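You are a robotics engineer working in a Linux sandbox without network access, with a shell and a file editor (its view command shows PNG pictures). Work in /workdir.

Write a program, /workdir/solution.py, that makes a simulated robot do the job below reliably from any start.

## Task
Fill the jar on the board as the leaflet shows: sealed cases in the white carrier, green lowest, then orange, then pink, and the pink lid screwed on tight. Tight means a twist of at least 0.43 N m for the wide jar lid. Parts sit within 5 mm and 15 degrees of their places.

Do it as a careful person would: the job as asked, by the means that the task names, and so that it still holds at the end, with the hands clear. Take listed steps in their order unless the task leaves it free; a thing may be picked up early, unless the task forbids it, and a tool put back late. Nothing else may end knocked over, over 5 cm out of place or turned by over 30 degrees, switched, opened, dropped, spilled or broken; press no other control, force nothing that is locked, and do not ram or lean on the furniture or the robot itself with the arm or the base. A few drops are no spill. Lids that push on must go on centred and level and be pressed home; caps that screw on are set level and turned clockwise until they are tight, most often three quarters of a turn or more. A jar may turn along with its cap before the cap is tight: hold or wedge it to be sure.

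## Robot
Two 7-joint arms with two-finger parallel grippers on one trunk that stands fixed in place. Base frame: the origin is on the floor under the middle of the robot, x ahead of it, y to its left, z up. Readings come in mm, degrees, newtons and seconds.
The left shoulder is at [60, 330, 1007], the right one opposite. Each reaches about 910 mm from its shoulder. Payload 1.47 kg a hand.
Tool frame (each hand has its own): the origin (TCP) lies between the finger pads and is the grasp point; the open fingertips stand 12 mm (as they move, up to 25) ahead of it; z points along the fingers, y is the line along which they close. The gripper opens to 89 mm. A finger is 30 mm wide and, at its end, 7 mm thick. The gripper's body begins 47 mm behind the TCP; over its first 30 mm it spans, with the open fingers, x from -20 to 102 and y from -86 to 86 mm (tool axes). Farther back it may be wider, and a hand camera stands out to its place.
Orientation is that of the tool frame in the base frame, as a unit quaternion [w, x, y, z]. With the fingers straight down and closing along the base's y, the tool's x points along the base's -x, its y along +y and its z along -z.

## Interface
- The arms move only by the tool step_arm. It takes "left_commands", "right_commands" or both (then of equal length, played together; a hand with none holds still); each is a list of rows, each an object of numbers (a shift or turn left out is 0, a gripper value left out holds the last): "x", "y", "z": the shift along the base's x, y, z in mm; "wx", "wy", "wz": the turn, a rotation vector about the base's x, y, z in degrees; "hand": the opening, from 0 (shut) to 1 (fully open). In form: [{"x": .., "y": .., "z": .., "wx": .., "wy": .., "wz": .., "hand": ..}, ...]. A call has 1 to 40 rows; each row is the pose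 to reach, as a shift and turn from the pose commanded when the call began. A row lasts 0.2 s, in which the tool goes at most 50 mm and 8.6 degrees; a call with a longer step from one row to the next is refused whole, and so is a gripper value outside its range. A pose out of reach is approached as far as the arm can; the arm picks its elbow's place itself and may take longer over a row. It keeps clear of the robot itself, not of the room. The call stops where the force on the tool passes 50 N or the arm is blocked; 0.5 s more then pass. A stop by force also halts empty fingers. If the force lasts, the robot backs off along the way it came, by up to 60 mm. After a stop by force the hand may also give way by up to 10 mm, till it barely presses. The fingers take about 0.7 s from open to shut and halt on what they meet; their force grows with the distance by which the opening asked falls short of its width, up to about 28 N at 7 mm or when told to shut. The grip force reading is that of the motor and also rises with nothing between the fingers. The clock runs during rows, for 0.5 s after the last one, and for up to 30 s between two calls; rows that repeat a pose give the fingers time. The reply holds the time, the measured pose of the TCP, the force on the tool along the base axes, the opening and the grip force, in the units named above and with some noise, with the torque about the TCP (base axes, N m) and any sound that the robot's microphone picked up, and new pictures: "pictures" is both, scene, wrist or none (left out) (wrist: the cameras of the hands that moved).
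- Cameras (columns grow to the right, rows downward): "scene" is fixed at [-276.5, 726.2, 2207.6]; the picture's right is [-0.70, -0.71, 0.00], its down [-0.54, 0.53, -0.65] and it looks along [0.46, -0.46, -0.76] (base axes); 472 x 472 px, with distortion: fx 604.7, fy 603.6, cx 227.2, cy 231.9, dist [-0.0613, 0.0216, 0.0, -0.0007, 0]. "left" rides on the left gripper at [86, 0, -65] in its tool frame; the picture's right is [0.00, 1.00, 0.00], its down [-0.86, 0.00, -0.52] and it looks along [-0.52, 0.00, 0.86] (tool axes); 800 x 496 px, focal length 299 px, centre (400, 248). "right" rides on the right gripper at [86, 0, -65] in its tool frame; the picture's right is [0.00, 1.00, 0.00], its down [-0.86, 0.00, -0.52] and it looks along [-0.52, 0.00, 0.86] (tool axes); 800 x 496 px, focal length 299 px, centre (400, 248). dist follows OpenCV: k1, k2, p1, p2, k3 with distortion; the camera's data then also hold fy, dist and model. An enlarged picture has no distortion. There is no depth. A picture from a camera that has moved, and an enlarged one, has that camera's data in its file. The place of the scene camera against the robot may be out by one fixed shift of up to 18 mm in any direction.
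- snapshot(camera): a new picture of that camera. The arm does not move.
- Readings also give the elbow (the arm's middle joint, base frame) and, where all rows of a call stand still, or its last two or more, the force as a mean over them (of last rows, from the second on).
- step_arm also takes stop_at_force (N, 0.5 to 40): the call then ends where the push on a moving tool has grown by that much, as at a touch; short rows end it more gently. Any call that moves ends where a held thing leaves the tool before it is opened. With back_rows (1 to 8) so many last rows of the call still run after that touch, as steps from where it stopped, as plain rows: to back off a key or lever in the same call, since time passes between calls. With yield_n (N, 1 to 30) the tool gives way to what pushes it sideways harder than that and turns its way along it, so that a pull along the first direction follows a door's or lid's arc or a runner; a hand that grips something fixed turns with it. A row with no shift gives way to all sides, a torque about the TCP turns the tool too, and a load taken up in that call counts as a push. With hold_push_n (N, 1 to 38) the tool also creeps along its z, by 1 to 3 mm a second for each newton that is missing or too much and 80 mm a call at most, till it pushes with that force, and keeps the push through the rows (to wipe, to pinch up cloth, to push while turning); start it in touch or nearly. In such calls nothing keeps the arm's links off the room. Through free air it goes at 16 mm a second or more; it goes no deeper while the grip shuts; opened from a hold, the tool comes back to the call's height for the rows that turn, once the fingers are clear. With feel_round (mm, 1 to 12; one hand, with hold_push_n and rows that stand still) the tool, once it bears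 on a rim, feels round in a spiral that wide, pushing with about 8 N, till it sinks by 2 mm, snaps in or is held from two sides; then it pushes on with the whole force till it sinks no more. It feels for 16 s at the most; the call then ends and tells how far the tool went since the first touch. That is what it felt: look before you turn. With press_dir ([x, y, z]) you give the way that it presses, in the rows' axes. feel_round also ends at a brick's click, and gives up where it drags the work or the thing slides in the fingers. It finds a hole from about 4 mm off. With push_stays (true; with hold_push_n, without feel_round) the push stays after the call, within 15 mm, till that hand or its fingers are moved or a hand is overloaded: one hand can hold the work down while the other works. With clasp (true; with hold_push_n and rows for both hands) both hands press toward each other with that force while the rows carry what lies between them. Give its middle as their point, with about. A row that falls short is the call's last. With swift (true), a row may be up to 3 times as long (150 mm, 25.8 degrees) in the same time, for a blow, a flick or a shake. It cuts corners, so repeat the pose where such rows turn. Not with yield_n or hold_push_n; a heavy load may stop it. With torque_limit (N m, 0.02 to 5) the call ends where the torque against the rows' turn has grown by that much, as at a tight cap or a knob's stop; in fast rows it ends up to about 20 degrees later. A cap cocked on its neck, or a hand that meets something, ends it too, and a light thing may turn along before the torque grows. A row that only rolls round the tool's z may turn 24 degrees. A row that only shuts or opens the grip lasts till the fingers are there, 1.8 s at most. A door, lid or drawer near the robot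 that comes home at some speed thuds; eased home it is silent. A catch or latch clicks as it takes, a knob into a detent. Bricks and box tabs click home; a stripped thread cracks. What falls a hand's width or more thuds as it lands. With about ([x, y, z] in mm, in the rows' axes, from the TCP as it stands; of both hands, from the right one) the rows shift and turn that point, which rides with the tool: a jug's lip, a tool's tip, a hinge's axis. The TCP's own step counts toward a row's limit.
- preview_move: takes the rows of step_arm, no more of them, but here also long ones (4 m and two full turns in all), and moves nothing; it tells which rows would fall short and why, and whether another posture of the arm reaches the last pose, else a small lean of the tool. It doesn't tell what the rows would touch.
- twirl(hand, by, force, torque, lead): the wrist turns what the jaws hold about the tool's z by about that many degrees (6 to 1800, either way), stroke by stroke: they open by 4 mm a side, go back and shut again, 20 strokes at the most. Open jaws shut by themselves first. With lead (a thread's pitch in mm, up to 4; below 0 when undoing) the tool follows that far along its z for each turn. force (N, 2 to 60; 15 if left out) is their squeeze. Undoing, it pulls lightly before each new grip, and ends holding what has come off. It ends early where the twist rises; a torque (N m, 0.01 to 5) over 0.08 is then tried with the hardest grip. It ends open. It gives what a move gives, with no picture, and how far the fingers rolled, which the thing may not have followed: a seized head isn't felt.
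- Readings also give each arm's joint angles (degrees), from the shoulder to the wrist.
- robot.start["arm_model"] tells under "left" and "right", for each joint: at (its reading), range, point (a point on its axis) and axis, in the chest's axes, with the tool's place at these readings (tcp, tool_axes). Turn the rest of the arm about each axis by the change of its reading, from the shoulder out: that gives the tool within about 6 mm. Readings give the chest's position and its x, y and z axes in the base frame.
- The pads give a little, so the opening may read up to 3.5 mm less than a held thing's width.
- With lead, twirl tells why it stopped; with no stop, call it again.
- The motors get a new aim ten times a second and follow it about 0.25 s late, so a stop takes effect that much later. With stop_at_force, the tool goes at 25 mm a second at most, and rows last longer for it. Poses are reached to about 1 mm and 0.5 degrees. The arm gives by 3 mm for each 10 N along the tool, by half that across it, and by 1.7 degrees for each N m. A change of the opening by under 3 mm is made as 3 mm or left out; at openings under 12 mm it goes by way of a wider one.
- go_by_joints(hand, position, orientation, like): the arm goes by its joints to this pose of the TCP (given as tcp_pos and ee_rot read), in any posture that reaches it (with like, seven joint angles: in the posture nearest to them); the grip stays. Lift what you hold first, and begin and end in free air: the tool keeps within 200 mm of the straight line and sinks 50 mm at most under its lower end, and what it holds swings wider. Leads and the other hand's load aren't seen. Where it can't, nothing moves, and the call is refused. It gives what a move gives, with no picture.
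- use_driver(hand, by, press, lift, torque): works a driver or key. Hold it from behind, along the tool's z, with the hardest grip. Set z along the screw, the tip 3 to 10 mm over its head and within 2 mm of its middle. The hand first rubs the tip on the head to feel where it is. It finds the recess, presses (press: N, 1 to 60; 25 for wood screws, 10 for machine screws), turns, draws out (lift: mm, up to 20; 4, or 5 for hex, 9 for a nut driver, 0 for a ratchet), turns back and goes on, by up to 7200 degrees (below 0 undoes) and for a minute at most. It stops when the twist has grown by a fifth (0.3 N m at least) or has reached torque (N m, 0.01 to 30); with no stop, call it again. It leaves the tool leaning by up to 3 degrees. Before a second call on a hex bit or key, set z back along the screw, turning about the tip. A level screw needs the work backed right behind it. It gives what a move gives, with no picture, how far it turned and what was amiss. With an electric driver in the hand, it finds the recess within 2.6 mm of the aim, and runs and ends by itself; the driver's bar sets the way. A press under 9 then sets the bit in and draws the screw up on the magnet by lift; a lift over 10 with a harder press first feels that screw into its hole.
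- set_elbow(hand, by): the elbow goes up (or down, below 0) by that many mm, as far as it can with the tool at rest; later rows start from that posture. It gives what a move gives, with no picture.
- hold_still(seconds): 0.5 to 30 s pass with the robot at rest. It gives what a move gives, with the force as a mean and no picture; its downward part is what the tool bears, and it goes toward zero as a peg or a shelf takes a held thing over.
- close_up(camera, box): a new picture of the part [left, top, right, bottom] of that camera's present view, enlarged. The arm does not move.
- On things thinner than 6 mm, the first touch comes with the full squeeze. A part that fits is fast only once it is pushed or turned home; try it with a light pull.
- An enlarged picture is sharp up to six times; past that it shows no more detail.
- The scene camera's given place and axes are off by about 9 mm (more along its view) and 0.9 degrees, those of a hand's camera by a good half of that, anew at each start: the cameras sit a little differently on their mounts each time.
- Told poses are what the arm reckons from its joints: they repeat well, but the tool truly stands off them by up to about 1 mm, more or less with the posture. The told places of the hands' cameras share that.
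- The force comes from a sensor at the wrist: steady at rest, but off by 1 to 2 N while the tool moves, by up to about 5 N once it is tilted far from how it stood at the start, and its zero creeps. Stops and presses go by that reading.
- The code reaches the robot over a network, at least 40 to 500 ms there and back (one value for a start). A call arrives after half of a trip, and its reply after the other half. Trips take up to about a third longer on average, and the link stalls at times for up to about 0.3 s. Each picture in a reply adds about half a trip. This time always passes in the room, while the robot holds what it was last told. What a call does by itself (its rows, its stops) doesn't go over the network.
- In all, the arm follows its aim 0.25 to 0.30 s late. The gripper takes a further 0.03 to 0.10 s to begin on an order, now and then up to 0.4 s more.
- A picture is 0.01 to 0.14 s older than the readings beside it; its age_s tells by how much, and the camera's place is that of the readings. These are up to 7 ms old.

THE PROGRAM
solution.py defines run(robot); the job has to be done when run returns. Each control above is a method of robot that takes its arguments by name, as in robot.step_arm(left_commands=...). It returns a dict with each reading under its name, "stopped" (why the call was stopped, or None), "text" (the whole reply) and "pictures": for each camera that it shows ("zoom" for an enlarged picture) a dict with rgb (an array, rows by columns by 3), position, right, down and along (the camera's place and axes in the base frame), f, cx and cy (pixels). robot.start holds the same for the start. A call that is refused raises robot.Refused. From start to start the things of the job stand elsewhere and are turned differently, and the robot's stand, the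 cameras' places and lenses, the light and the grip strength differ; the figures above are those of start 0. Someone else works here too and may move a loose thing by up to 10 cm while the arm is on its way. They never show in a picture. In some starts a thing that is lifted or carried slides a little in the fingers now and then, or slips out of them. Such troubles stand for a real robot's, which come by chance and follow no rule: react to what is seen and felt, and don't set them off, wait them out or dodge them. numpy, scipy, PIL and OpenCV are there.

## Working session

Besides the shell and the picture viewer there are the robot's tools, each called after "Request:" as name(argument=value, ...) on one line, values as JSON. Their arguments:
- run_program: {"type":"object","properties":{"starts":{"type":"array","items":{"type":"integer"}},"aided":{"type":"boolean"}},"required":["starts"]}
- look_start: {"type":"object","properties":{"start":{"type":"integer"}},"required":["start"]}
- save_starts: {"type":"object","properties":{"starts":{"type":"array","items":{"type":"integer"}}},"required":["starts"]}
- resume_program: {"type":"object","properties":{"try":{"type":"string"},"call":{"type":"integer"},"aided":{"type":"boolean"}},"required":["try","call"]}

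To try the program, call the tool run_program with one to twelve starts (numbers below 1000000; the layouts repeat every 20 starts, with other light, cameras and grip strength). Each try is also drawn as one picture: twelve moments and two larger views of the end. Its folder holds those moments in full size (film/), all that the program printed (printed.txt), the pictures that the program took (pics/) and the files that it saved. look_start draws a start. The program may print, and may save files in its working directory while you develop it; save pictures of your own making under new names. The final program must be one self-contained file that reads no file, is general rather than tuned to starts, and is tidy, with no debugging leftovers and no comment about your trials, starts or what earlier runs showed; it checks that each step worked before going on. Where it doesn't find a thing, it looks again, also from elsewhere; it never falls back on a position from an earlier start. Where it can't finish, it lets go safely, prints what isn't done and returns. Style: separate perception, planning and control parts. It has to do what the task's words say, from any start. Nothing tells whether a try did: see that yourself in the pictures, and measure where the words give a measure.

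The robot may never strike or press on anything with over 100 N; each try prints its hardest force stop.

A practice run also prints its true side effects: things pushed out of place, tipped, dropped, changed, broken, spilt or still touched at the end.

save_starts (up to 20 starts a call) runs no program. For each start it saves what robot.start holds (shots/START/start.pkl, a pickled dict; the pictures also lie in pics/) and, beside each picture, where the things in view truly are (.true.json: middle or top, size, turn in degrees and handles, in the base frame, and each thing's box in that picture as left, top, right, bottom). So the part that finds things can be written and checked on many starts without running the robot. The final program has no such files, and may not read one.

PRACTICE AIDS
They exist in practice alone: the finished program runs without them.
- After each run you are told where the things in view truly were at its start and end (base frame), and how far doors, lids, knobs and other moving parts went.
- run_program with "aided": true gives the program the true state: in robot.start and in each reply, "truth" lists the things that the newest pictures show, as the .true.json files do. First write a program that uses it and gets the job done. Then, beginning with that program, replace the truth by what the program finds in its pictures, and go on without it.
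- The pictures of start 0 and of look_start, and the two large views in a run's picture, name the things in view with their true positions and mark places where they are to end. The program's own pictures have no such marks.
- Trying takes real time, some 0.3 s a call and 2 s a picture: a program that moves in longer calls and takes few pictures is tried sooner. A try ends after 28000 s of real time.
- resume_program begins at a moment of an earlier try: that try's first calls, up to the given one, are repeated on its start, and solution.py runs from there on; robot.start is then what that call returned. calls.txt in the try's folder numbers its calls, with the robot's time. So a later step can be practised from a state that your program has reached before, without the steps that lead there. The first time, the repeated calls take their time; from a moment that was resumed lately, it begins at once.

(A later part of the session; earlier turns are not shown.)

```bash
cd /workdir; cat src/g_scene.py src/j_control.py src/b_parts.py
```

```text
# =====================================================================================
# Perception: what lies where
# =====================================================================================

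# The support from which a fit is believed: of a part, of one that the jar partly hides, and of the clear jar itself.
SURE, LIKELY, FAINT = 0.4, 0.33, 0.25
# How far off its place, in mm and degrees, a part may be: by the task, as measured, and where it is easily bettered.
ALLOWED, SEATED, NEAT = (5.0, 15.0), (4.0, 12.5), (3.4, 11.0)


@dataclass(eq=False)
class Thing:
    kind: str  # "carrier", "lid" or the colour of a case
    pose: Pose
    part: Part = None

    def __post_init__(self):
        self.part = self.part or PARTS[self.kind]

    @property
    def name(self):
        return self.kind + " case" * (self.kind in LAYERS)

    @property
    def middle(self):
        return self.pose.apply(self.part.middle * UP)


class Scene:
    """The board, the things that lie about and those that are in and on the jar."""

    def __init__(self):
        self.board = None
        self.loose = []
        self.carrier = None  # while it is in the jar
        self.lid = None      # while it is on the jar
        self.carrier_yaw = CARRIER_SEATS[0].yaw  # as it was last left, which tells its bays apart
        self.packed = {}     # (layer, bay) -> pose of the case, in the carrier's frame
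        self.stray = None    # place, in that frame, of a case that lies on the carrier but not in a bay
        self.margin = 35.0   # how far off the board things are looked for

    def missing(self, kind):
        """How many things of a kind have yet to go into the jar or onto it."""
        if kind in LAYERS:
            return len(BAYS) - sum(LAYERS[layer] == kind for layer, _ in self.packed)
        return int(getattr(self, kind) is None)

    def open_layer(self):
        """The number of full layers."""
        return next((layer for layer, colour in enumerate(LAYERS) if self.missing(colour)), len(LAYERS))

    def full(self):
        return self.open_layer() == len(LAYERS)

    def unaccounted(self):
        """Whether a case of the open layer is known to be neither in a bay nor on the board."""
        return any(self.missing(colour) > len(self.lying(colour)) for colour in LAYERS[self.open_layer():][:1])

    def lying(self, kind):
        return [thing for thing in self.loose if thing.kind == kind]

    def forget(self, thing):
        self.loose = [other for other in self.loose if other is not thing]

    def model(self, kind):
        if kind == "carrier":
            return replace(CARRIER_MODEL, load=list(self.packed.values()))
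        return MODELS[kind]

    def solids(self, thing):
        """The placed solids of a thing; for the carrier, with those of its cases."""
        load = self.packed.values() if thing.kind == "carrier" else []
        return ([(solid, thing.pose) for solid in thing.part.solids]
                + [(CASE_BLOCK, thing.pose * case) for case in load])

    def seat(self, layer, bay):
        return self.carrier.pose * case_seat(layer, bay)

    def carrier_seat(self, pose):
        """That place of the carrier in the jar which is nearest to a pose."""
        return min((self.board * seat for seat in CARRIER_SEATS), key=lambda seat: abs(wrap(seat.yaw - pose.yaw)))

    def crooked(self, limits):
        """The places, as (layer, bay), whose cases are not this near to their seats."""
        return [place for place, pose in self.packed.items() if not pose.near(case_seat(*place), *limits)]

    def to_set_right(self):
        """The places of the crooked cases that lie open and are about to be covered."""
        return [(layer, bay) for layer, bay in self.crooked(SEATED if self.carrier else NEAT)
                if (layer + 1, bay) not in self.packed and (layer < self.open_layer() or not self.carrier)]

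    def off_centre(self):
        return not self.carrier.pose.near(self.carrier_seat(self.carrier.pose), 1.4, 2.5)

    def off_board(self, points):
        """How far points lie outside the board's edges, seen from above."""
        local = self.board.local(points)[..., :2]
        return np.maximum([BOARD_X[0], BOARD_Y[0]] - local, local - [BOARD_X[1], BOARD_Y[1]]).max(-1)

    def rested(self, thing, eye):
        """The pose slid along the line of sight till the thing lies on the board or the table."""
        pose = thing.pose.levelled() if thing.pose.tilt < (5 if thing.kind == "lid" else 12) else thing.pose
        ray = (pose.p - eye) / (pose.p - eye)[2]
        for _ in range(2):
            points = pose.apply(thing.part.solids[0].corners)
            on_board = self.off_board(points) < (-6 if pose.tilt > 1 else -0.3 * thing.part.radius)
            pose = pose.shifted(ray * (self.board.p[2] - BOARD_THICKNESS * ~on_board - points[:, 2]).max())
        return pose

    def spot(self, view, kind, within):
        """Fits of the loose things of a kind that a picture shows no farther off than `within`."""
        z, eye = self.board.p[2], view.camera.p
        spaces = [(JAR_BODY, self.board)]
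        if kind in LAYERS:
            spaces += [(LID_KNOB, lid.pose) for lid in self.lying("lid")]
        if kind in LAYERS and (self.packed or self.stray is not None):
            spaces += [(CARRIER_SPACE, carrier.pose) for carrier in self.lying("carrier")]

        def wanted(point):
            point = np.asarray(point)
            ring = point + 0.5 * PARTS[kind].radius * heading(np.arange(0, 360, 45.0))
            return (self.off_board(point) < self.margin and np.linalg.norm((point - eye)[:2]) < within
                    and not any(solid.hides(at.local([point]), at.local(eye), 0)[0] for solid, at in spaces)
                    and not hidden(view, ring).any())

        if kind == "carrier":
            xs, ys = (np.arange(low - self.margin, high + self.margin, 3.0) + origin
                      for (low, high), origin in zip((BOARD_X, BOARD_Y), self.board.p))
            return [find_carrier([view], self.model(kind), z, xs, ys, wanted, self.carrier_yaw)]
        if kind == "lid":
            return [find_lid(view, z, wanted)]
        return find_cases(view, kind, z + CASE_HEIGHT / 2, wanted, lambda point: -4 < self.off_board(point) < 25)

    def update(self, view, within=np.inf, kinds=PARTS, expected=None):
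        """Take in a picture: what it shows replaces what was known of the same things, and of an expected one."""
        self.forget(expected)
        for kind in filter(self.missing, kinds):
            fits = self.spot(view, kind, within)
            if expected and expected.kind == kind:
                fits.append(self.model(kind).fit([view], expected.pose, (5, 5, 4, 6, 6, 6), WIDE_REACHES))
            seen = [Thing(kind, self.rested(Thing(kind, fit.pose), view.camera.p))
                    for fit in sorted(fits, key=lambda fit: -fit.support) if fit.support > SURE]
            distinct = []
            for thing in seen + self.lying(kind):
                if all(np.linalg.norm(thing.pose.p - other.pose.p) > thing.part.radius for other in distinct):
                    distinct.append(thing)
            self.loose = [thing for thing in self.loose if thing.kind != kind] + distinct[:self.missing(kind)]

    def read_bays(self, view, carrier, filled=None):
        """Take in how high each bay of the carrier is filled, and how its topmost case lies.

        A case that was neither there before nor just put in the place `filled` has to show its seal.
        """
        carrier_view = view.within(carrier.pose).behind((solid, Pose()) for solid in CARRIER.solids)
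        for bay in BAYS:
            view = carrier_view.behind((CASE_BLOCK, pose) for place, pose in self.packed.items() if place[1] != bay)
            for layer, colour in reversed(list(enumerate(LAYERS))):
                seat = case_seat(layer, bay)
                if cover(view, colour, seat) < 0.2:
                    self.packed.pop((layer, bay), None)
                    continue
                if layer == 0 or (layer - 1, bay) in self.packed:
                    fit = find_seated(view, colour, seat)
                    expected = (layer, bay) in (filled, *self.packed)
                    if (fit.support > SURE and fit.pose.near(seat, 9, 35)
                            and (expected or sealed(view, colour, fit.pose) > 0.1)):
                        self.packed[layer, bay] = fit.pose
                break

    def read_stray(self, views, carrier):
        """Take in whether a case lies amiss on the carrier; returns that case, or None."""
        for view in views:  # one that fell into its place may show its seal from one side only
            known = dict(self.packed)
            self.read_bays(view, carrier)
            self.packed.update(known)
        cases = [(CASE_BLOCK, thing.pose) for thing in self.loose if thing.kind in LAYERS]
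        views = [view.behind(self.solids(carrier) + cases).within(carrier.pose) for view in views]
        for layer, colour in enumerate(LAYERS):
            known = [pose for place, pose in self.packed.items() if place[0] == layer]
            known += [carrier.pose.inverse() * case.pose for case in self.lying(colour)]
            if len(known) >= len(BAYS):
                continue
            free, odd = carve(views, colour, known, JAR_RADIUS + (0 if self.carrier else 10))
            share = odd.sum() * CELL ** 3 / CASE_BODY.hull.volume
            if share > 0.22:
                fit = find_stray(views, colour, free, odd)
                if self.carrier or share > 0.6 or fit.support > FAINT:
                    self.stray = fit.pose.p
                    return Thing(colour, carrier.pose * fit.pose)
        self.stray = None
        return None

    def read_jar(self, view):
        """Take in what is on the jar, or else what is in it."""
        carrier = find_carrier_in_jar(view.within(self.board), self.model("carrier"), self.carrier_yaw - self.board.yaw)
        if self.full():
            lid = find_lid_on_jar(view.within(self.board))
            self.lid = Thing("lid", self.board * lid.pose) if lid.support > max(LIKELY, carrier.support) else None
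        if self.lid is None:
            self.carrier = Thing("carrier", self.board * carrier.pose) if carrier.support > LIKELY else None
            if self.carrier:
                self.read_bays(view, self.carrier)
# =====================================================================================
# Control
# =====================================================================================


class Trouble(Exception):
    """A step did not go as planned; the message says how."""


class Blocked(Trouble):
    """An arm did not get to where it was sent."""


class Arm:
    """One arm with its gripper, its camera and what it holds."""

    ROW_KEYS = ("x", "y", "z", "wx", "wy", "wz")

    def __init__(self, robot, name):
        self.robot, self.name = robot, name
        lens = robot.start["pictures"][name]
        self.lens = lens["f"], np.array([lens["cx"], lens["cy"]]), np.array(lens["rgb"].shape[1::-1])
        self.mount, self.finger_pictures = NOMINAL_MOUNT, []
        self.board_chroma = (0.25, -0.32)
        self.held = self.grip = None  # the thing in the fingers, and the tool's pose in its frame
        self.read(robot.start)
        self.aim = self.pose  # the pose last commanded, from which rows count

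    def read(self, reply):
        w, x, y, z = reply[self.name + "_ee_rot"]
        self.pose = Pose(reply[self.name + "_tcp_pos"], Rotation.from_quat([x, y, z, w]).as_matrix())
        self.joints = np.array(reply[self.name + "_joint angles"], float)
        self.opening = float(reply[self.name + "_opening"])

    def command(self, control, goal, **arguments):
        """Make one call that should end at the goal; returns its reply."""
        try:
            reply = getattr(self.robot, control)(**arguments)
        except self.robot.Refused as refusal:
            raise Blocked(f"the {self.name} arm refused a move: {refusal}") from None
        self.read(reply)
        self.aim = goal if goal and not reply["stopped"] and self.pose.near(goal, 3, 2) else self.pose
        if self.held:
            self.held.pose = self.pose * self.grip.inverse()
            if self.opening < self.held.part.width - 6:
                lost = self.release(self.held.part.width + 4.5)  # lest the fingers keep hold of something else
                raise Trouble(f"the {lost.name} slipped out of the fingers")
        return reply

    def arrive(self, goal):
        if not self.pose.near(goal, 5, 3):
            raise Blocked(f"the {self.name} arm was stopped short of its goal")

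    def swing(self, goal, joints):
        """Go by the joints through free air."""
        x, y, z, w = Rotation.from_matrix(goal.R).as_quat().tolist()
        self.command("go_by_joints", goal, hand=self.name, position=goal.p.tolist(), orientation=[w, x, y, z],
                     like=joints.tolist())
        self.arrive(goal)

    def rows(self, poses, stride):
        rows, here = [], self.aim
        for pose in poses:
            step = here.step_to(pose)
            count = int(max(np.linalg.norm(step[:3]) / stride, np.linalg.norm(step[3:]) / 6.0)) + 1
            rows += [dict(zip(self.ROW_KEYS, self.aim.step_to(at).tolist())) for at in here.way_to(pose, count)]
            here = pose
        return {self.name + "_commands": rows}

    def glide(self, *poses):
        """Go straight from pose to pose."""
        goal = poses[-1]
        reply = self.command("step_arm", goal, **self.rows(poses, 28.0))
        if not reply["stopped"] and self.aim is not goal and self.pose.near(goal, 20, 8):
            self.command("step_arm", goal, **self.rows([goal], 28.0))
        self.arrive(goal)

    def feel(self, goal, force):
        """Go slowly toward a goal till something pushes back; returns how far short of it that was."""
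        self.command("step_arm", goal, stop_at_force=force, **self.rows([goal], 5.0))
        return float(np.linalg.norm(self.pose.p - goal.p))

    def rub(self, goal, force):
        """Keep pressing along the fingers while going to a goal."""
        rows = self.rows([self.aim] * 5 + self.aim.way_to(goal, 8) + [goal], 5.0)
        self.command("step_arm", None, hold_push_n=force, **rows)

    def screw(self, angle, torque, lead):
        """Turn what is between the fingers clockwise; returns the twist at which it stopped, or zero."""
        reply = self.command("twirl", None, hand=self.name, by=angle, force=20, torque=torque,
                             lead=float(np.copysign(lead, angle)))
        why = reply["stopped"] or ""
        reached = re.search(r"([\d.]+) N m", why)
        return torque if "torque asked" in why else float(reached[1]) if reached else 0.0

    def weigh(self):
        """The downward force on the tool at rest."""
        return -self.command("hold_still", self.aim, seconds=1.0)[self.name + "_ft_force"][2]

    def set_opening(self, opening):
        if abs(opening - self.opening) > 2:
            self.command("step_arm", self.aim, **{self.name + "_commands": [{"hand": opening / FULL_OPENING}]})

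    def seize(self, thing, grip):
        self.set_opening(max(thing.part.width - 11, 0))
        if abs(self.opening - thing.part.width) > 3:
            self.set_opening(thing.part.opening)
            raise Trouble(f"the fingers did not close on the {thing.name}")
        self.held, self.grip = thing, grip

    def release(self, opening):
        thing, self.held = self.held, None
        self.set_opening(opening)
        return thing

    def view(self, picture):
        told = Pose(picture["position"], Rotation.from_matrix(np.c_[picture["right"], picture["down"],
                                                                     picture["along"]]).as_matrix())
        self.pose = told * NOMINAL_MOUNT.inverse()
        screens = [(solid, self.pose) for solid in finger_solids(self.opening)]
        return View(picture, self.pose * self.mount, screens, self.board_chroma)

    def look(self):
        """The camera's whole view. With the fingers wide open, it also tells where the camera sits."""
        picture = self.robot.snapshot(camera=self.name)["pictures"][self.name]
        if self.opening > FULL_OPENING - 1.5 and len(self.finger_pictures) < 3:
            fit = measure_mount(self.finger_pictures + [picture])
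            if fit.support > 0.6:
                self.mount = fit.pose
                self.finger_pictures.append(picture)
        return self.view(picture)

    def look_at(self, point, radius):
        """An enlarged view of a ball about a point."""
        focal, centre, size = self.lens
        q = (self.pose * self.mount).local(point)
        half = size / size[1] * np.clip(radius * focal * np.linalg.norm(q) / q[2] ** 2, size[1] / 12, size[1] / 2)
        middle = np.clip(centre + focal * q[:2] / q[2], half, size - half)
        reply = self.robot.close_up(camera=self.name, box=np.r_[middle - half, middle + half].tolist())
        return self.view(reply["pictures"]["zoom"])
# ---- The parts and the gripper -------------------------------------------------------

# Board frame: origin on its top under the jar's axis, x across the board away from the robot.
BOARD_X, BOARD_Y, BOARD_THICKNESS = (-195.0, 75.0), (-280.0, 280.0), 11.0
JAR_HEIGHT, JAR_FLOOR, JAR_MOUTH, JAR_RADIUS = 98.0, 4.0, 54.0, 63.0
JAR_BODY = spindle([(JAR_RADIUS, 0), (JAR_RADIUS, 80), (58, JAR_HEIGHT)], 24)
JAR_FOOT = spindle([(60.6, 0), (60.6, JAR_FLOOR)], 8, phase=22.5)
CHOCKS = [Solid(Pose.level([0, 0, 0], angle).apply(grid((57, 67), (-17.5, 17.5), (0, 7))))
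          for angle in (45, 135, 225, 315)]
BOARD_SLAB = box(BOARD_X, BOARD_Y, (-BOARD_THICKNESS, 0))
TABLE = box((-600, 600), (-900, 900), (-100, -BOARD_THICKNESS))

# Carrier frame: origin under the middle of its disc, x through the middle of a bay.
CARRIER_HEIGHT, CARRIER_FLOOR = 89.0, 3.0
BAYS, BAY_ANGLES, BAY_RADIUS = range(3), (0.0, 120.0, 240.0), 27.5
CARRIER_DISC = spindle([(50.5, 0), (50.5, CARRIER_FLOOR)], 60)
CARRIER_POST = spindle([(15.1, CARRIER_FLOOR), (15.1, 57)], 3, phase=60)
CARRIER_KNOB = spindle([(6.4, 57), (8, 87), (6.9, CARRIER_HEIGHT)], 24)
CARRIER_SPACE = spindle([(52, 0), (52, 60)], 16)
CARRIER_PINS = [spindle([(1.85, CARRIER_FLOOR), (1.85, 59), (0.9, 60)], 8,
                        turn([0, 0, angle]) @ [44.3, side * 18.25, 0])
                for angle in BAY_ANGLES for side in (1, -1)]

# Lid frame: origin in the middle of its lower rim.
LID_SKIRT, LID_HEIGHT = 18.0, 42.0
LID_TIGHT, LID_PITCH = 0.43, 3.5  # N m, and mm a turn
LID_LOOSE, LID_HOME = 88.8, 85.2  # height of its rim over the board when set on the jar, and when tight
LID_CAP = spindle([(59.1, 0), (59.35, LID_SKIRT - 1.1), (58.2, LID_SKIRT)], 60)
LID_KNOB = spindle([(13.5, LID_SKIRT), (14, LID_HEIGHT - 3), (11.5, LID_HEIGHT)], 24)

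# Case frame: origin in its middle, x toward the sealed side, z through the sealed top.
CASE_WIDTH, CASE_HEIGHT = 34.7, 18.2
CASE_WEIGHT, CARRIER_WEIGHT, JAR_WEIGHT = 0.08, 0.35, 1.0  # N
LAYERS = ("green", "orange", "pink")


def rounded_box(half_width, half_height, corner, edge, corner_step=18, edge_step=30):
    corners = []
    for quarter, swing, rise, side in itertools.product(range(4), range(0, 91, corner_step), range(0, 91, edge_step),
                                                        (1, -1)):
        middle = (half_width - corner) * np.sqrt(2) * heading(45 + 90 * quarter)
        radius = corner - edge + edge * np.cos(np.radians(rise))
        height = half_height - edge + edge * np.sin(np.radians(rise))
        corners.append(middle + radius * heading(90 * quarter + swing) + side * height * UP)
    return Solid(corners)


CASE_BODY = rounded_box(CASE_WIDTH / 2, CASE_HEIGHT / 2, 7.3, 3.0)
CASE_BLOCK = rounded_box(CASE_WIDTH / 2, CASE_HEIGHT / 2, 7.3, 3.0, 45, 90)  # coarser, for a case that is in the way


@dataclass(eq=False)
class Part:
    """What the hand has to know of a kind of part."""
    solids: list
    middle: float   # height of its middle in its own frame
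    radius: float   # of a ball about that middle that holds all of it
    width: float    # between the fingers that hold it
    opening: float  # of the fingers on their way to it

    def __post_init__(self):
        self.wires = np.concatenate([solid.wires() for solid in self.solids])
        self.footprint = np.linalg.norm(self.wires[:, :2], axis=1).max()


CASE = Part([CASE_BODY], 0.0, 26.0, CASE_WIDTH, 45.0)
CARRIER = Part([CARRIER_DISC, CARRIER_POST, CARRIER_KNOB] + CARRIER_PINS, 35.0, 62.0, 15.7, 34.0)
LID = Part([LID_CAP, LID_KNOB], 14.0, 62.0, 27.5, 46.0)
PARTS = {"carrier": CARRIER, "lid": LID, **dict.fromkeys(LAYERS, CASE)}

# The leaflet shows the carrier with one bay toward the robot.
CARRIER_SEATS = [Pose.level([0, 0, JAR_FLOOR], 180.0 + angle) for angle in BAY_ANGLES]


def case_seat(layer, bay):
    """The place of a case in the carrier's frame, with its seal outward."""
    angle = BAY_ANGLES[bay]
    return Pose.level(BAY_RADIUS * heading(angle) + (CARRIER_FLOOR + (layer + 0.5) * CASE_HEIGHT) * UP, angle)


# Tool frame: origin between the pads, x toward the camera, z along the fingers.
FULL_OPENING = 88.8
DOWN = turn([0, 180, 0])
HAND_BODY = [box((-22, 22), (-52, 52), (-80, -47)), box((-60, 45), (-52, 52), (-250, -80)),
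             box((72, 106), (-22, 22), (-100, -58)), box((20, 100), (-12, 12), (-125, -75))]


def fingertip(opening):
    """How far the fingertips stand ahead of the TCP."""
    return 25.0 - (opening / 2 - 10.0) ** 2 / 89.0


def finger_solids(opening):
    """Pad, back plate and links of both fingers."""
    inner, tip = opening / 2, fingertip(opening)
    pad = grid((-15.2, 15.2), (inner, inner + 7), (tip - 40, tip))
    plate = grid((-8, 8), (inner, inner + 14), (tip - 42, tip - 11))
    links = np.r_[grid((-8, 8), (inner, inner + 15.5), [tip - 41]), grid((-8, 8), (10, 59 + opening / 3), (-47, -77))]
    return [Solid(corners * [1, side, 1]) for side in (1, -1) for corners in (pad, plate, links)]
```

```bash
cd /workdir; cat /tmp/L.sh; . /tmp/L.sh; L 028_start645 150 230 170
```

```text
L(){ awk -v A=$2 -v B=$3 '{c=substr($0,2,4)+0} c>=A && c<=B' runs/$1/log.txt | grep -v -E "drift|go_b" | sed -E 's/ +/ /g; s/T \[[^]]*\] j7 -?[0-9]+//' | cut -c1-${4:-170}; }
[151 267.3] l step [416. 218.2 925.8] err [ 0.1 -0.2 -0. -0.3 -0.2 -0.1] open 44.9 F [-0.6, 0.0, -0.6]  
[152 267.3] spot orange sup 0.80 [414.8 214.4 770.3] yaw -95.2 tilt 0.6 rested [414.7 214.2 769.9] seal 0.54
[152 267.3] fit ['orange'] sup 0.80 [414.8 214.3 770. ] yaw -95.2 tilt 1.0 moved [-0.9 -0.1 0.1 1. -0.1 -1. ]
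[152 267.3] spot pink sup 0.74 [342.8 190.5 768.1] yaw -90.1 tilt 2.4 rested [343.5 191.5 769.9] seal 0.57
[153 267.3] spot orange sup 0.90 [414.8 214.7 770.9] yaw -95.0 tilt 0.5 rested [414.7 214.3 769.9] seal 0.75
[153 267.3] fit ['orange'] sup 0.90 [414.8 214.6 770.9] yaw -95.1 tilt 0.6 moved [ 0. 0.4 0.9 0.6 -0.2 0.1]
[153 267.3] plan case_move 0.3s ('left', 'orange', '[414.7 214.3 769.9] yaw -95.1 tilt 0.0', 'grip', 2, 'bay', 2, 'goal', '[451.8 83. 795.9] yaw 59.4 tilt 0.0')
[154 270.9] l step [415.5 217.9 823. ] err [ 0.4 -0.4 -0.4 0.3 0.2 0.1] open 44.9 F [-0.4, 0.0, -0.6]  
[155 270.9] fit ['orange'] sup 0.84 [414.7 213.9 770.3] yaw -95.2 tilt 0.8 moved [-0. -0.3 0.4 0.7 0.1 -0.1]
[156 272.1] l step [414.4 218.1 811.6] err [-0.7 0.2 -0.2 0.3 0.2 0.2] open 44.9 F [-0.4, 0.2, -0.3]  
[157 273.5] l step touch [415.1 218. 793.4] err [ 0. 0.1 -0.4 0.1 0.2 0.2] open 44.9 F [-0.3, 0.2, -0.5]  
[158 274.8] l step [415.1 218. 793.6] err [ 0. 0.1 -0.2 0.1 0.1 0.2] open 35.2 F [-0.4, 0.3, -0.3]  
[159 276.6] l step [414.9 218.7 926.1] err [-0.2 0.4 0.3 0.3 0.2 0.1] open 35.2 F [-0.4, 0.1, -0.4]  
[161 282.3] l step [407.2 85.3 925.5] err [-0.3 -0.2 -0.3 0.1 -0.1 -0.3] open 35.2 F [-0.2, 0.1, -0.6]  
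[162 283.4] l step [407.2 86.1 925.6] err [-0.3 0.6 -0.2 0.1 -0.1 0.1] open 38.7 F [-0.3, 0.2, -0.5]  
[162 283.4] PRINT Trouble: INJECTED drop 5 orange case [-28.7 29.1 0. ].
[162 283.4] ===== recover
[164 287.0] l step [438. 59.7 974.1] err [-0.3 -0.2 0.3 -0.2 -0.1 -0. ] open 34.1 F [-0.5, 0.1, -0.5]  
[165 287.0] find_carrier_in_jar sup 0.54 [ 0.6 -1. 4.5] yaw 179.9 tilt 0.0
[165 287.0] BAYS 5 o0: -10° 0.6 2.5 z0.1 t1 s0.82 l0.76 | o1: 1° -0.5 -1.3 z0.1 t1 s0.77 l0.75 | g2: 2° -1.8 -5.1 z0.1 t0 s0.59 l0.63
[165 287.0] fit_jar sup 0.57 [438. 60.2 761.3] yaw -0.3 tilt 0.0
[165 287.0] CARRIER [-0.9 1.3 0.1] yaw -0.1 tilt 0.0 off
[173 300.6] fit ['carrier'] sup 0.56 [438. 58.6 766.7] yaw 179.6 tilt 0.0 moved [-0.9 -0.3 1.3 -0. 0. -0.1]
[173 300.6] BAYS 5 o0: -10° -0.1 2.5 z-0.4 t1 s0.74 l-0.06 | o1: -1° -0.4 -0.5 z-0.3 t1 s0.82 l0.75 | g2: 1° -1.8 -5.3 z0.0 t1 s0.56 l0.44
[173 300.6] BAYS 5 o0: -7° 0.0 2.3 z-0.1 t2 s0.66 l0.62 | o1: 0° -0.5 -0.9 z-0.1 t0 s0.71 l-0.09 | g2: 2° -1.8 -4.9 z-0.0 t1 s0.69 l0.66
[173 300.6] BAYS 5 o0: -9° -0.6 2.6 z-0.2 t1 s0.87 l-0.25 | o1: 1° -0.3 -0.8 z-0.2 t0 s0.79 l0.58 | o2: 2° -0.8 6.2 z0.1 t1 s0.19 l-0.39
[173 300.6] BAYS 5 o0: -9° -0.2 2.9 z-0.7 t1 s0.86 l0.75 | o1: 0° -0.4 -0.9 z-0.1 t0 s0.81 l0.54 | g2: 2° -2.0 -5.3 z-0.0 t0 s0.50 l-0.23
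[173 300.6] carve orange 4 free 99952 odd 40344
[173 300.6] find_stray sup 0.75 [ 15.3 -34.6 20.5] yaw 66.1 tilt 33.6
[173 300.6] STRAY orange [423. 93.3 787.2] axis [-0.17, -0.53, 0.83] truth [([422.0, 94.0, 786.0], 64.0, 32)]
[173 300.6] ===== lift_carrier
[173 300.6] plan lifting 1.7s ('left', 'carrier', '[438. 58.6 766.7] yaw 179.6 tilt 0.0', 'grip', 'w 16 slant 0 tip [ 0. 0. 72.]', 'bay', None, 'goal', '[305.5 61. 761.3]
[175 326.4] fit ['carrier'] sup 0.58 [438.4 58.8 766.3] yaw 179.6 tilt 0.0 moved [ 0.4 0.1 -0.3 -0. 0. 0.1]
[176 328.0] l step [438.6 58.3 894.3] err [ 0.2 -0.5 1. -0.2 0. 0.2] open 34.1 F [-0.7, 0.5, -0.2]  
[177 329.6] l hold [438.4 58.4 894. ] err [-0. -0.4 0.7 -0.2 -0.1 0.2] open 34.1 F [-0.6, 0.3, -0.4]  
[178 330.5] l step [438. 59. 881.1] err [-0.4 0.2 -0.2 -0.2 0. 0.2] open 34.1 F [-0.5, 0.2, -0.4]  
[179 331.9] l step touch [438.2 58.8 863.3] err [-0.2 0. 0. -0.2 0. 0.2] open 34.1 F [-0.4, 0.2, -0.4]  
[180 333.2] l step [438.2 58.8 863.5] err [-0.2 0. 0.2 -0.2 0. 0.2] open 15.6 F [-0.4, 0.2, -0.4]  
[181 334.2] l step [439.1 59. 867.6] err [ 0.3 0.7 0.3 -0.2 -0.1 0.2] open 15.6 F [-0.5, 0.1, -1.3]  
[182 338.9] l step touch [439. 58.2 966.3] err [ 0.2 -0.1 1. -0.2 -0.1 0.2] open 15.6 F [-0.5, 0.3, -1.9]  
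[183 340.5] l hold [439. 58. 965.6] err [ 0.2 -0.3 0.3 -0.2 0. 0.2] open 15.6 F [-0.5, 0.1, -1.9]  
[184 345.3] l step touch [438.5 59.9 872.6] err [ 0.5 -0.3 11.8 -0.2 -0.1 0.2] open 15.6 F [-0.6, -0.1, -0.6]  stopped in row 21 (left hand): the force on the tool change
[184 345.3] PRINT Trouble: the carrier did not go down into the jar.
[184 345.3] ===== recover
[185 347.1] l step [437.7 60.4 974.2] err [-0.8 0.4 -0.1 0. 0.1 -0. ] open 15.6 F [-0.4, 0.4, -1.5]  
[187 353.3] l step [305. 61.3 888.8] err [-0.5 0.3 0.5 -0.1 -0.1 -0.2] open 15.6 F [-0.7, 0.3, -1.1]  
[188 353.3] find_held sup 0.77 [-0.2 0.6 97.3] yaw 103.1 tilt 179.4
[189 355.5] l step touch [305.3 61.1 866.8] err [ 0.3 0.2 0.1 -0.4 0. 0.2] open 15.6 F [-0.2, 0.0, -1.3]  
[190 356.7] l step touch [305.5 60.5 863.5] err [ 0.5 -0.4 6.3 0.1 -0. 0.2] open 15.6 F [-0.8, 0.6, 0.3]  stopped in row 2 (left hand): the force on the tool changed by a
[191 357.8] l step [305.5 60.6 863.4] err [ 0. 0.1 -0.1 0. 0. 0. ] open 34.1 F [-0.4, 0.2, -0.4]  
[192 359.4] l step [304.7 60.9 974.4] err [-0.8 -0.1 0.1 -0.1 0. -0.2] open 34.1 F [-0.3, 0.2, -0.3]  
[194 364.1] find_carrier_in_jar sup 0.23 [-1.7 1.3 3.9] yaw -40.9 tilt 0.0
[194 364.1] fit_jar sup 0.31 [437.7 59.9 761.6] yaw -0.1 tilt 0.0
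[194 364.1] ===== take_off_stray
[196 368.1] fit ['carrier'] sup 0.62 [307.6 60.7 765.9] yaw 0.2 tilt 0.1 moved [ 1.6 0.1 -0.2 -0. -0. -0. ]
[196 368.1] BAYS 5 o0: -11° -0.5 2.9 z-0.1 t1 s0.84 l0.75 | o1: 1° 1.1 -1.4 z-0.4 t2 s0.72 l0.70 | g2: 0° -2.3 -6.4 z-0.0 t1 s0.69 l0.67
[204 380.6] fit ['carrier'] sup 0.56 [307.2 60.6 766.4] yaw 0.2 tilt 0.1 moved [-0.4 -0.2 0.5 -0. -0. 0. ]
[204 380.6] BAYS 5 o0: -10° -0.1 3.0 z-0.1 t0 s0.86 l-0.22 | o1: 1° 1.0 -1.5 z-0.5 t1 s0.66 l0.39 | o2: 2° -2.8 5.1 z0.0 t0 s0.21 l-0.53
[204 380.6] BAYS 5 o0: -10° -0.2 2.7 z-0.1 t1 s0.73 l0.75 | o1: 1° 0.5 -1.4 z-0.1 t0 s0.64 l0.60 | g2: 0° -2.2 -6.3 z-0.1 t1 s0.54 l-0.01
[204 380.6] BAYS 5 o0: -11° -0.4 2.7 z-0.3 t1 s0.79 l-0.27 | o1: -0° 0.6 -0.7 z-0.2 t0 s0.72 l0.75 | g2: -0° -2.0 -6.5 z0.1 t1 s0.60 l0.67
[204 380.6] BAYS 5 o0: -10° -0.8 3.0 z-0.1 t1 s0.59 l0.74 | o1: -0° 1.5 -1.1 z-0.3 t2 s0.63 l-0.05 | g2: -0° -2.4 -6.5 z-0.1 t0 s0.70 l0.65
[204 380.6] carve orange 4 free 88672 odd 38984
[204 380.6] find_stray sup 0.68 [ 13.8 -34.1 16.8] yaw 59.2 tilt 0.5
[204 380.6] STRAY orange [321.1 26.5 783.2] axis [-0.01, 0.0, 1.0] truth [([320.0, 27.0, 783.0], -122.0, 1)]
[204 380.6] plan dragging ('right', array([329.5, 17. , 815.9]), 'to', array([361.9, -28.5, 815.9]))
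[207 406.0] r step [329.3 17.2 926.4] err [-0.2 0.2 -0.2 -0.2 -0. -0.1] open 0.0 F [0.6, 0.3, 0.8]  
[208 407.7] r step [336.4 23.5 883.5] err [ 6.9 6.5 53.6 0.9 -1.6 -0.2] open 0.0 F [0.3, -0.9, 3.5]  stopped in row 5 (right hand): the force on the tool passed its limit
[208 407.7] PRINT Trouble: the right arm was stopped short of its goal.
[208 407.7] ===== recover
[209 409.1] r step [335.2 23. 925.4] err [-0.4 -0. -1.2 0.2 0. 0. ] open 0.0 F [0.7, 0.0, 0.2]  stops so far: 1, the hardest at 63 N
[211 415.6] r step [438.3 60.2 974.9] err [0.6 0.3 0.4 0.1 0.1 0. ] open 34.1 F [0.7, 0.4, 0.7]  stops so far: 1, the hardest at 63 N
[212 415.6] find_carrier_in_jar sup 0.22 [-1. -0.3 4. ] yaw -19.7 tilt 0.0
[212 415.6] fit_jar sup 0.37 [436.4 58.9 761.9] yaw -0.0 tilt 0.0
[212 415.6] ===== take_off_stray
[214 418.2] fit ['carrier'] sup 0.29 [307.3 57.6 766.5] yaw -1.3 tilt 0.1 moved [ 0.1 -3. 0.1 0. 0. -1.5]
[214 418.2] PRINT Trouble: the carrier is not seen where it was.
[214 418.2] ===== recover
[216 420.7] find_carrier_in_jar sup 0.22 [-0. -2.2 4. ] yaw 41.2 tilt 0.0
[216 420.7] fit_jar sup 0.36 [436.6 58.8 761.7] yaw -0.0 tilt 0.0
[216 420.7] ===== take_off_stray
[219 432.6] l step [ 387. 188.8 1011.6] err [ 0.4 0. -0.1 0.2 -0.1 0.1] open 88.8 F [-0.3, 0.4, -0.2]  stops so far: 1, the hardest at 63 N
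[220 432.6] measure_mount sup 0.94 [ 1.5 -0.3 12.5] yaw -0.0 tilt 0.3
[220 432.6] spot carrier sup 0.29 [320.8 122.2 761.3] yaw 6.1 tilt 0.0 rested [320.8 122.2 761.7] 
[220 432.6] spot orange sup 0.26 [329.1 99.7 891.7] yaw 4.3 tilt 89.4 rested [334.1 49.1 782.7] seal 0.00
[220 432.6] spot orange sup 0.39 [296.4 77.3 766.3] yaw -96.6 tilt 90.8 rested [297.6 82.8 782.3] seal 0.00
[220 432.6] spot pink sup 0.62 [381.9 346.9 756.7] yaw -8.6 tilt 7.6 rested [379.3 340. 770.8] seal 0.46
[220 432.6] spot pink sup 0.81 [344.2 192.5 768.1] yaw -89.2 tilt 0.9 rested [344. 192.5 770.8] seal 0.56
[220 432.6] spot pink sup 0.81 [ 318.4 -103.8 765. ] yaw -23.8 tilt 0.9 rested [318.5 -98.5 770.8] seal 0.53
[223 443.1] r step [ 386.5 -71.4 1011.1] err [-0. -0.2 -0.6 -0.2 0.1 0. ] open 88.8 F [0.6, 0.1, 0.5]  stops so far: 1, the hardest at 63 N
[224 443.1] measure_mount sup 0.87 [ 2.3 4.3 -6.7] yaw 0.0 tilt 0.4
[224 443.1] spot carrier sup 0.26 [586.2 30.8 761.2] yaw 32.9 tilt 0.0 rested [594.5 34.4 750.7] 
[224 443.1] spot lid sup 0.77 [ 418.4 -221.8 761.2] yaw -0.0 tilt 10.4 rested [ 418.4 -221.7 761.4] 
[224 443.1] spot orange sup 0.49 [339.2 81.1 777.1] yaw -11.0 tilt 7.8 rested [339.6 84.3 770.8] seal 0.38
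[224 443.1] spot orange sup 0.46 [325.8 50.9 739.1] yaw 145.9 tilt 0.1 rested [325.2 38.9 770.8] seal 0.05
[224 443.1] spot orange sup 0.40 [282.8 138.3 715.5] yaw 51.7 tilt 90.3 rested [289. 100. 781.4] seal 0.00
[224 443.1] spot pink sup 0.17 [ 564.5 -124.5 824.1] yaw 162.5 tilt 1.2 rested [ 621.8 -133.6 759.8] seal 0.24
[224 443.1] spot pink sup 0.62 [380.4 356. 756.8] yaw -13.0 tilt 1.0 rested [379.8 352.1 759.8] seal 0.36
[224 443.1] spot pink sup 0.55 [344. 212.3 756.6] yaw 5.7 tilt 39.2 rested [342.3 192.7 779.2] seal -0.04
[224 443.1] spot pink sup 0.84 [ 317.7 -100.6 768.3] yaw -23.6 tilt 0.9 rested [ 317.8 -100.5 770.8] seal 0.50
[226 449.6] spot carrier sup 0.26 [593.6 12.1 761.9] yaw -30.4 tilt 0.0 rested [602.8 16.8 750.7] 
[226 449.6] spot lid sup 0.73 [ 418.2 -221.5 761.6] yaw 0.0 tilt 10.4 rested [ 418.2 -221.6 761.3] 
[226 449.6] spot pink sup 0.20 [ 523.8 -124.7 869.5] yaw 74.5 tilt 37.5 rested [ 613.6 -123.1 768.6] seal -0.04
[226 449.6] spot pink sup 0.85 [ 317.6 -100.3 767.8] yaw -23.5 tilt 0.8 rested [ 317.6 -100.5 770.8] seal 0.52
[229 456.7] spot carrier sup 0.23 [577.8 395.3 760.5] yaw 4.0 tilt 0.0 rested [585.1 400.1 750.7] 
[229 456.7] spot pink sup 0.75 [380. 343.9 759.1] yaw -10.2 tilt 8.5 rested [378.6 340.2 770.8] seal 0.49
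[229 456.7] spot pink sup 0.83 [343.4 191.9 767.3] yaw -89.6 tilt 0.4 rested [343.3 192.5 770.8] seal 0.54
```

```bash
cd /workdir; ls runs/028_start645 runs/028_start645/film; grep -n "view" runs/028_start645/log.txt | head -5; cat dev/see.py; cat exp/stress.py; cat exp/res.py
```

```text
runs/028_start645:
calls.txt
ck
film
film.png
log.txt
pics
printed.txt
replies.pkl
solution.py

runs/028_start645/film:
00_0s.png
01_35s.png
02_62s.png
03_90s.png
04_120s.png
05_151s.png
06_181s.png
07_233s.png
08_292s.png
09_403s.png
10_478s.png
11_596s.png
5:[  3   3.1]    view l f 299 pose drift [ 0.8 -0.5  0.1  0.   0.2 -0.1]
7:[  4   3.1]    view r f 299 pose drift [ 0.2 -0.9 -0.2 -0.   0.1  0. ]
12:[  7   8.3]    view l f 299 pose drift [ 0.1 -0.1  0.4 -0.1  0.  -0. ]
13:[  8   8.3]    view l f 709 pose drift [-0.3 -0.2  0.4 -0.  -0.2 -0. ]
17:[ 11  13.0]    view r f 299 pose drift [ 0.2 -0.4 -0.4  0.1 -0.  -0.1]
exec(open('/workdir/dev/lib.py').read())
def replies(d):
    out=[]
    with open(d+'/replies.pkl','rb') as f:
        while True:
            try: out.append(pickle.load(f))
            except EOFError: return out
def picture(R,n):
    p=dict(list(R[n][2]['pictures'].values())[0]); p['rgb']=cv2.imdecode(p['rgb'],-1); return p
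def rundir(a): return a if '/' in a else sorted(glob.glob('/workdir/runs/*_start'+a))[-1]
if __name__=='__main__':
    ims=[]; cols=3; sc=0.66
    for a in sys.argv[1:]:
        if a[0]=='c': cols=int(a[1:]); continue
        if a[0]=='s': sc=float(a[1:]); continue
        d,ns=a.split(':'); R=replies(rundir(d))
        for n in ns.split(','):
            im=show_img(View(picture(R,int(n)),Pose())); ims.append(text(cv2.resize(im,None,fx=sc,fy=sc,interpolation=cv2.INTER_AREA),f'{d}:{n}'))
    tile(ims,cols)
# full job with injected drops over the jar
_bring=Job.bring; _INJ={}
def _bring2(self,goal):
    hover=_bring(self,goal); arm=self.arm; scene=self.scene
    if 'rng' not in _INJ:
        st=arm.robot.start; _INJ['rng']=rng=np.random.default_rng(int(abs(st['left_tcp_pos'][0])*10)+int(st['pictures']['scene']['rgb'].sum())+1)
        _INJ['at']=[int(rng.choice([0,1,2,2,3,3,4,5,5,6,7]))]
    rng=_INJ['rng']
    if arm.held.kind in LAYERS and scene.carrier and np.linalg.norm((goal.p-scene.board.p)[:2])<40 and len(scene.packed) in _INJ['at']:
        _INJ['at'].remove(len(scene.packed))
        off=heading(rng.uniform(0,360))*48*np.sqrt(rng.uniform(0.02,1))
        to=hover.shifted(scene.board.p*[1,1,0]+off-goal.p*[1,1,0]).stepped(np.r_[0,0,0,0,0,rng.uniform(-40,40)])
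        try: arm.glide(to)
        except Blocked as t: print(t)
        lost=arm.release(39.2)
        raise Trouble(f'INJECTED drop {len(scene.packed)} {lost.name} {off}')
    return hover
Job.bring=_bring2
_att=Job.attempt
def _att2(self,step):
    _att(self,step)
    if 'rng' in _INJ and not _INJ['at']:
        if 'n' not in _INJ: _INJ['n']=len(self.scene.packed) if step.__name__=='pack_case' else 0; _CAP[0]=_N[0]+200
        elif len(self.scene.packed)>_INJ['n'] and self.scene.carrier and self.scene.stray is None and not self.troubled: print('RECOVERED'); raise SystemExit
Job.attempt=_att2
_run0=run
def run(robot):
    try: _run0(robot)
    except SystemExit: _print('calls',_N[0])
def RESUME(robot):
    job=_restore(robot,'/workdir/runs/025_start602/ck/165.pkl'); job.troubled=True
    n=len(job.scene.packed)
    while step := next(filter(job.may_try, job.agenda()), None):
        job.tried[step.__name__]+=1; job.attempt(step)
        if len(job.scene.packed)>n or _N[0]>330: break
```

```bash
cd /workdir; . /tmp/L.sh; grep -n "INJECTED" runs/028_start649/log.txt | head; L 028_start649 60 200 150 | grep -v -E "BAYS|spot (pink|lid|green)| step " | head -90
```

```text
274:[144 245.1] PRINT Trouble: INJECTED drop 5 orange case [ 26.8 -17.9   0. ].
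[ 63 110.5] fit ['carrier'] sup 0.70 [437. -39.9 765. ] yaw -60.1 tilt 0.0 moved [ 0.1 0.2 0.1 0. 0. -0. ]
[ 63 110.5] ===== pack_case
[ 63 110.5] plan case_move 0.1s ('right', 'green', '[365.5 157.4 769.4] yaw -87.3 tilt 0.0', 'grip', 0, 'bay', 2, 'goal', '[409.5 -39.8 777.1] yaw 179
[ 66 117.1] fit ['green'] sup 0.71 [365.5 157.1 770.1] yaw -86.8 tilt 0.6 moved [-0. -0.3 0.6 0.4 0.4 0.5]
[ 66 117.1] spot orange sup 0.83 [385.9 68.3 768.2] yaw 75.4 tilt 1.1 rested [385.8 68.4 769.4] seal 0.63
[ 67 117.1] fit ['green'] sup 0.74 [365.6 156.9 770.4] yaw -86.9 tilt 0.2 moved [ 0.1 -0.5 1. -0.1 -0.1 -0.1]
[ 67 117.1] plan case_move 0.1s ('right', 'green', '[365.6 157.3 769.4] yaw -86.9 tilt 0.0', 'grip', 0, 'bay', 2, 'goal', '[409.5 -39.8 777.1] yaw 179
[ 69 121.9] fit ['green'] sup 0.80 [365.6 157.4 769.6] yaw -86.9 tilt 0.4 moved [-0. 0.2 0.1 0.3 -0.3 -0. ]
[ 75 133.9] find_held sup 0.77 [ 3.4 -0.1 24. ] yaw -80.5 tilt 179.6
[ 75 133.9] fit ['carrier'] sup 0.57 [437.9 -39.6 764.9] yaw -60.3 tilt 0.0 moved [ 0.9 0.3 -0.1 0. -0. -0.2]
[ 80 141.3] fit ['carrier'] sup 0.59 [437.8 -39.6 764.6] yaw -60.1 tilt 0.0 moved [-0.1 0. -0.3 0. -0. 0.1]
[ 80 141.3] ===== pack_case
[ 80 141.3] plan case_move 0.1s ('right', 'orange', '[385.8 68.4 769.4] yaw 75.4 tilt 0.0', 'grip', 0, 'bay', 0, 'goal', '[451.5 -63.4 794.9] yaw -60.
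[ 83 147.7] spot orange sup 0.82 [385.7 67.7 767.8] yaw 75.7 tilt 0.4 rested [385.9 68.3 769.4] seal 0.66
[ 83 147.7] spot orange sup 0.75 [525.6 68.3 761.8] yaw 27.8 tilt 24.0 rested [523.9 69.5 765.1] seal 0.23
[ 83 147.7] fit ['orange'] sup 0.83 [385.8 68. 768.6] yaw 75.8 tilt 0.2 moved [-0. -0.4 -0.8 -0.1 -0.2 0.3]
[ 84 147.7] spot orange sup 0.85 [385.8 68.3 769.4] yaw 75.6 tilt 0.3 rested [385.8 68.3 769.4] seal 0.92
[ 84 147.7] fit ['orange'] sup 0.85 [385.9 68.4 769.6] yaw 75.6 tilt 0.3 moved [-0. 0.2 0.2 -0.1 -0.3 -0.2]
[ 84 147.7] plan case_move 0.1s ('right', 'orange', '[385.8 68.3 769.4] yaw 75.6 tilt 0.0', 'grip', 0, 'bay', 0, 'goal', '[451.5 -63.4 794.9] yaw -60.
[ 86 151.6] fit ['orange'] sup 0.87 [385.7 68. 769.2] yaw 75.6 tilt 0.3 moved [-0.2 -0.4 -0.2 -0.3 -0.2 0. ]
[ 92 160.3] find_held sup 0.90 [ 3.3 -0.2 23.5] yaw -4.3 tilt 179.6
[ 92 160.3] fit ['carrier'] sup 0.61 [437.1 -38.8 764.6] yaw -60.5 tilt 0.0 moved [-0.7 0.8 0. 0. -0. -0.4]
[ 97 167.7] fit ['carrier'] sup 0.61 [437.2 -39.1 764.9] yaw -59.8 tilt 0.0 moved [ 0.2 -0.3 0.2 0. -0. 0.7]
[ 97 167.7] ===== pack_case
[ 97 167.7] plan case_move 0.1s ('right', 'orange', '[523.9 69.5 765.1] yaw 27.8 tilt 24.0', 'grip', 0, 'bay', 1, 'goal', '[450.9 -15.3 795.2] yaw 60.
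[100 173.3] spot orange sup 0.75 [523.3 69.3 763.9] yaw 29.7 tilt 22.1 rested [523.6 69.5 764.7] seal 0.30
[100 173.3] fit ['orange'] sup 0.68 [523.8 69.7 765.8] yaw 29.4 tilt 22.6 moved [-0.1 0.2 0.7 1.5 -1.4 1.4]
[101 173.3] spot orange sup 0.91 [523.6 69.1 764.2] yaw 29.8 tilt 20.9 rested [523.5 69.1 764.1] seal 0.48
[101 173.3] fit ['orange'] sup 0.91 [523.6 69.1 764.4] yaw 29.8 tilt 20.8 moved [ 0.1 -0.4 -0.3 -2.7 -1.6 0.5]
[101 173.3] plan case_move 0.1s ('right', 'orange', '[523.6 69.1 764.1] yaw 29.8 tilt 20.8', 'grip', 0, 'bay', 1, 'goal', '[450.9 -15.3 795.2] yaw 60.
[103 177.2] fit ['orange'] sup 0.84 [523.6 69.5 766.2] yaw 29.5 tilt 22.4 moved [ 0.1 0.4 2.1 2.8 1.9 -0.8]
[109 184.4] find_held sup 0.87 [ 4.3 0.1 24.2] yaw 170.4 tilt 179.5
[109 184.4] fit ['carrier'] sup 0.79 [437.2 -39.8 765. ] yaw -59.9 tilt 0.0 moved [-0. -0.6 0.2 -0. -0. -0.1]
[114 192.2] fit ['carrier'] sup 0.74 [437.1 -39.7 765.1] yaw -59.9 tilt 0.0 moved [-0.1 0.1 0.1 -0. 0. -0.1]
[114 192.2] ===== pack_case
[114 192.2] plan case_move 3.2s ('right', 'orange', '[ 231.4 -268.3 764.7] yaw -108.6 tilt 17.4', 'grip', 'w 35 slant 31 tip [-2. 0. 3.5]', 'bay', Non
[117 199.7] spot orange sup 0.64 [ 231.5 -268.4 765. ] yaw -105.2 tilt 25.2 rested [ 231.4 -268.5 764.8] seal 0.55
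[117 199.7] fit ['orange'] sup 0.63 [ 231.4 -268.5 765. ] yaw -105.2 tilt 24.0 moved [-0. -0.1 0.3 -1.2 -6.5 3.2]
[118 199.7] spot orange sup 0.80 [ 231.5 -268.5 764.9] yaw -105.5 tilt 25.8 rested [ 231.5 -268.5 765. ] seal 0.72
[118 199.7] fit ['orange'] sup 0.80 [ 231.5 -268.5 764.8] yaw -105.6 tilt 25.8 moved [ 0.1 -0.1 0. 0.8 -0.6 -0.2]
[118 199.7] plan case_move 6.4s ('right', 'orange', '[ 231.6 -268.5 765.1] yaw -105.6 tilt 25.8', 'grip', 'w 35 slant 21 tip [0. 4.9 4.9]', 'bay', Non
[121 208.2] fit ['orange'] sup 0.86 [ 230.9 -267.8 765.2] yaw -105.0 tilt 26.5 moved [-0.7 0.7 0.2 -0.8 -0.7 0.5]
[128 219.5] find_held sup 0.86 [-1.4 -0.1 32.2] yaw 89.7 tilt 135.1
[132 226.6] ===== pack_case
[132 226.6] plan case_move 0.1s ('right', 'orange', '[295.5 -39.5 769.9] yaw 59.9 tilt 0.2', 'grip', 0, 'bay', 2, 'goal', '[409.6 -39.7 795.4] yaw -17
[134 229.4] spot orange sup 0.69 [290.5 -40.9 760.1] yaw 59.0 tilt 3.9 rested [292.6 -38. 769.4] seal 0.50
[134 229.4] fit ['orange'] sup 0.59 [293.3 -37.9 768.3] yaw 60.3 tilt 3.6 moved [-2.2 1.5 -1.6 0.3 -3.5 0.4]
[135 229.4] spot orange sup 0.74 [292. -38.5 766.7] yaw 58.7 tilt 0.9 rested [292.6 -37.6 769.4] seal 0.72
[135 229.4] fit ['orange'] sup 0.75 [292.4 -37.9 768.2] yaw 58.7 tilt 0.3 moved [-0.1 0.1 -1.3 -0.1 -0.2 -0.3]
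[135 229.4] plan case_move 0.2s ('right', 'orange', '[292.7 -37.5 769.4] yaw 58.7 tilt 0.0', 'grip', 0, 'bay', 2, 'goal', '[409.6 -39.7 795.4] yaw -17
[137 233.0] fit ['orange'] sup 0.83 [292. -38.5 768.2] yaw 58.4 tilt 0.4 moved [-0.7 -1. -1.2 -0.4 0. -0.2]
[144 245.1] PRINT Trouble: INJECTED drop 5 orange case [ 26.8 -17.9 0. ].
[144 245.1] ===== recover
[147 252.5] find_carrier_in_jar sup 0.56 [1. 0.5 4.2] yaw -59.9 tilt 0.0
[147 252.5] fit_jar sup 0.58 [437.4 -39.9 760.3] yaw 0.2 tilt 0.0
[147 252.5] CARRIER [-0.3 0.9 0.3] yaw -0.2 tilt 0.0 
[155 270.2] fit ['carrier'] sup 0.54 [437.4 -39.4 765.4] yaw -60.1 tilt 0.0 moved [-0.6 -0.1 0.9 -0. 0. -0.1]
[155 270.2] carve orange 4 free 77064 odd 23752
[155 270.2] find_stray sup 0.38 [15.1 12.3 37.8] yaw 9.6 tilt 61.4
[155 270.2] STRAY orange [455.6 -46.4 803.2] axis [-0.87, 0.1, 0.48] truth []
[155 270.2] ===== lift_carrier
[155 270.2] plan lifting 0.3s ('right', 'carrier', '[437.4 -39.4 765.4] yaw -60.1 tilt 0.0', 'grip', 'w 16 slant 0 tip [ 0. 0. 72.]', 'bay', None, 'go
[157 289.8] fit ['carrier'] sup 0.61 [437.7 -39.5 765.3] yaw -60.1 tilt 0.0 moved [ 0.3 -0.1 -0.1 -0. 0. -0. ]
[159 293.0] r hold [437.8 -39.8 892.7] err [ 0.1 -0.3 0.4 0.1 -0.1 0.2] open 33.9 F [0.1, 0.2, 0.7]  
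[165 303.9] r hold [435.5 -39. 963.8] err [-0. 0.2 -0.4 0. -0. 0.1] open 15.6 F [-0.1, 0.1, -0.7]  
[169 309.5] find_held sup 0.83 [-0.4 -0.1 96.4] yaw -11.7 tilt 179.9
[173 316.3] ===== take_off_stray
[175 321.5] fit ['carrier'] sup 0.72 [305.4 -39.4 761.3] yaw 60.2 tilt 0.1 moved [ 0.1 0.1 -0.2 -0. -0. 0.1]
[183 334.0] fit ['carrier'] sup 0.66 [305.2 -39.3 761.3] yaw 60.0 tilt 0.1 moved [-0.3 0.1 0. -0. -0. -0.1]
[183 334.0] carve orange 4 free 80800 odd 31888
[183 334.0] find_stray sup 0.64 [19.6 31. 20.5] yaw 20.0 tilt 90.9
[183 334.0] STRAY orange [288.2 -6.9 781.9] axis [-0.99, 0.16, -0.01] truth [([288.0, -8.0, 782.0], 11.0, 90)]
[183 334.0] plan dragging ('right', array([286.2, -2.8, 822.7]), 'to', array([257.2, 44.4, 822.7]))
[191 366.6] spot orange sup 0.52 [279.8 -0.6 756.3] yaw 47.3 tilt 90.2 rested [276.2 7.5 781.5] seal 0.00
[191 366.6] ===== take_off_stray
[194 371.3] fit ['carrier'] sup 0.72 [305.2 -39.2 761. ] yaw 60.2 tilt 0.1 moved [ 0. 0.1 -0.3 -0. -0. 0.1]
```

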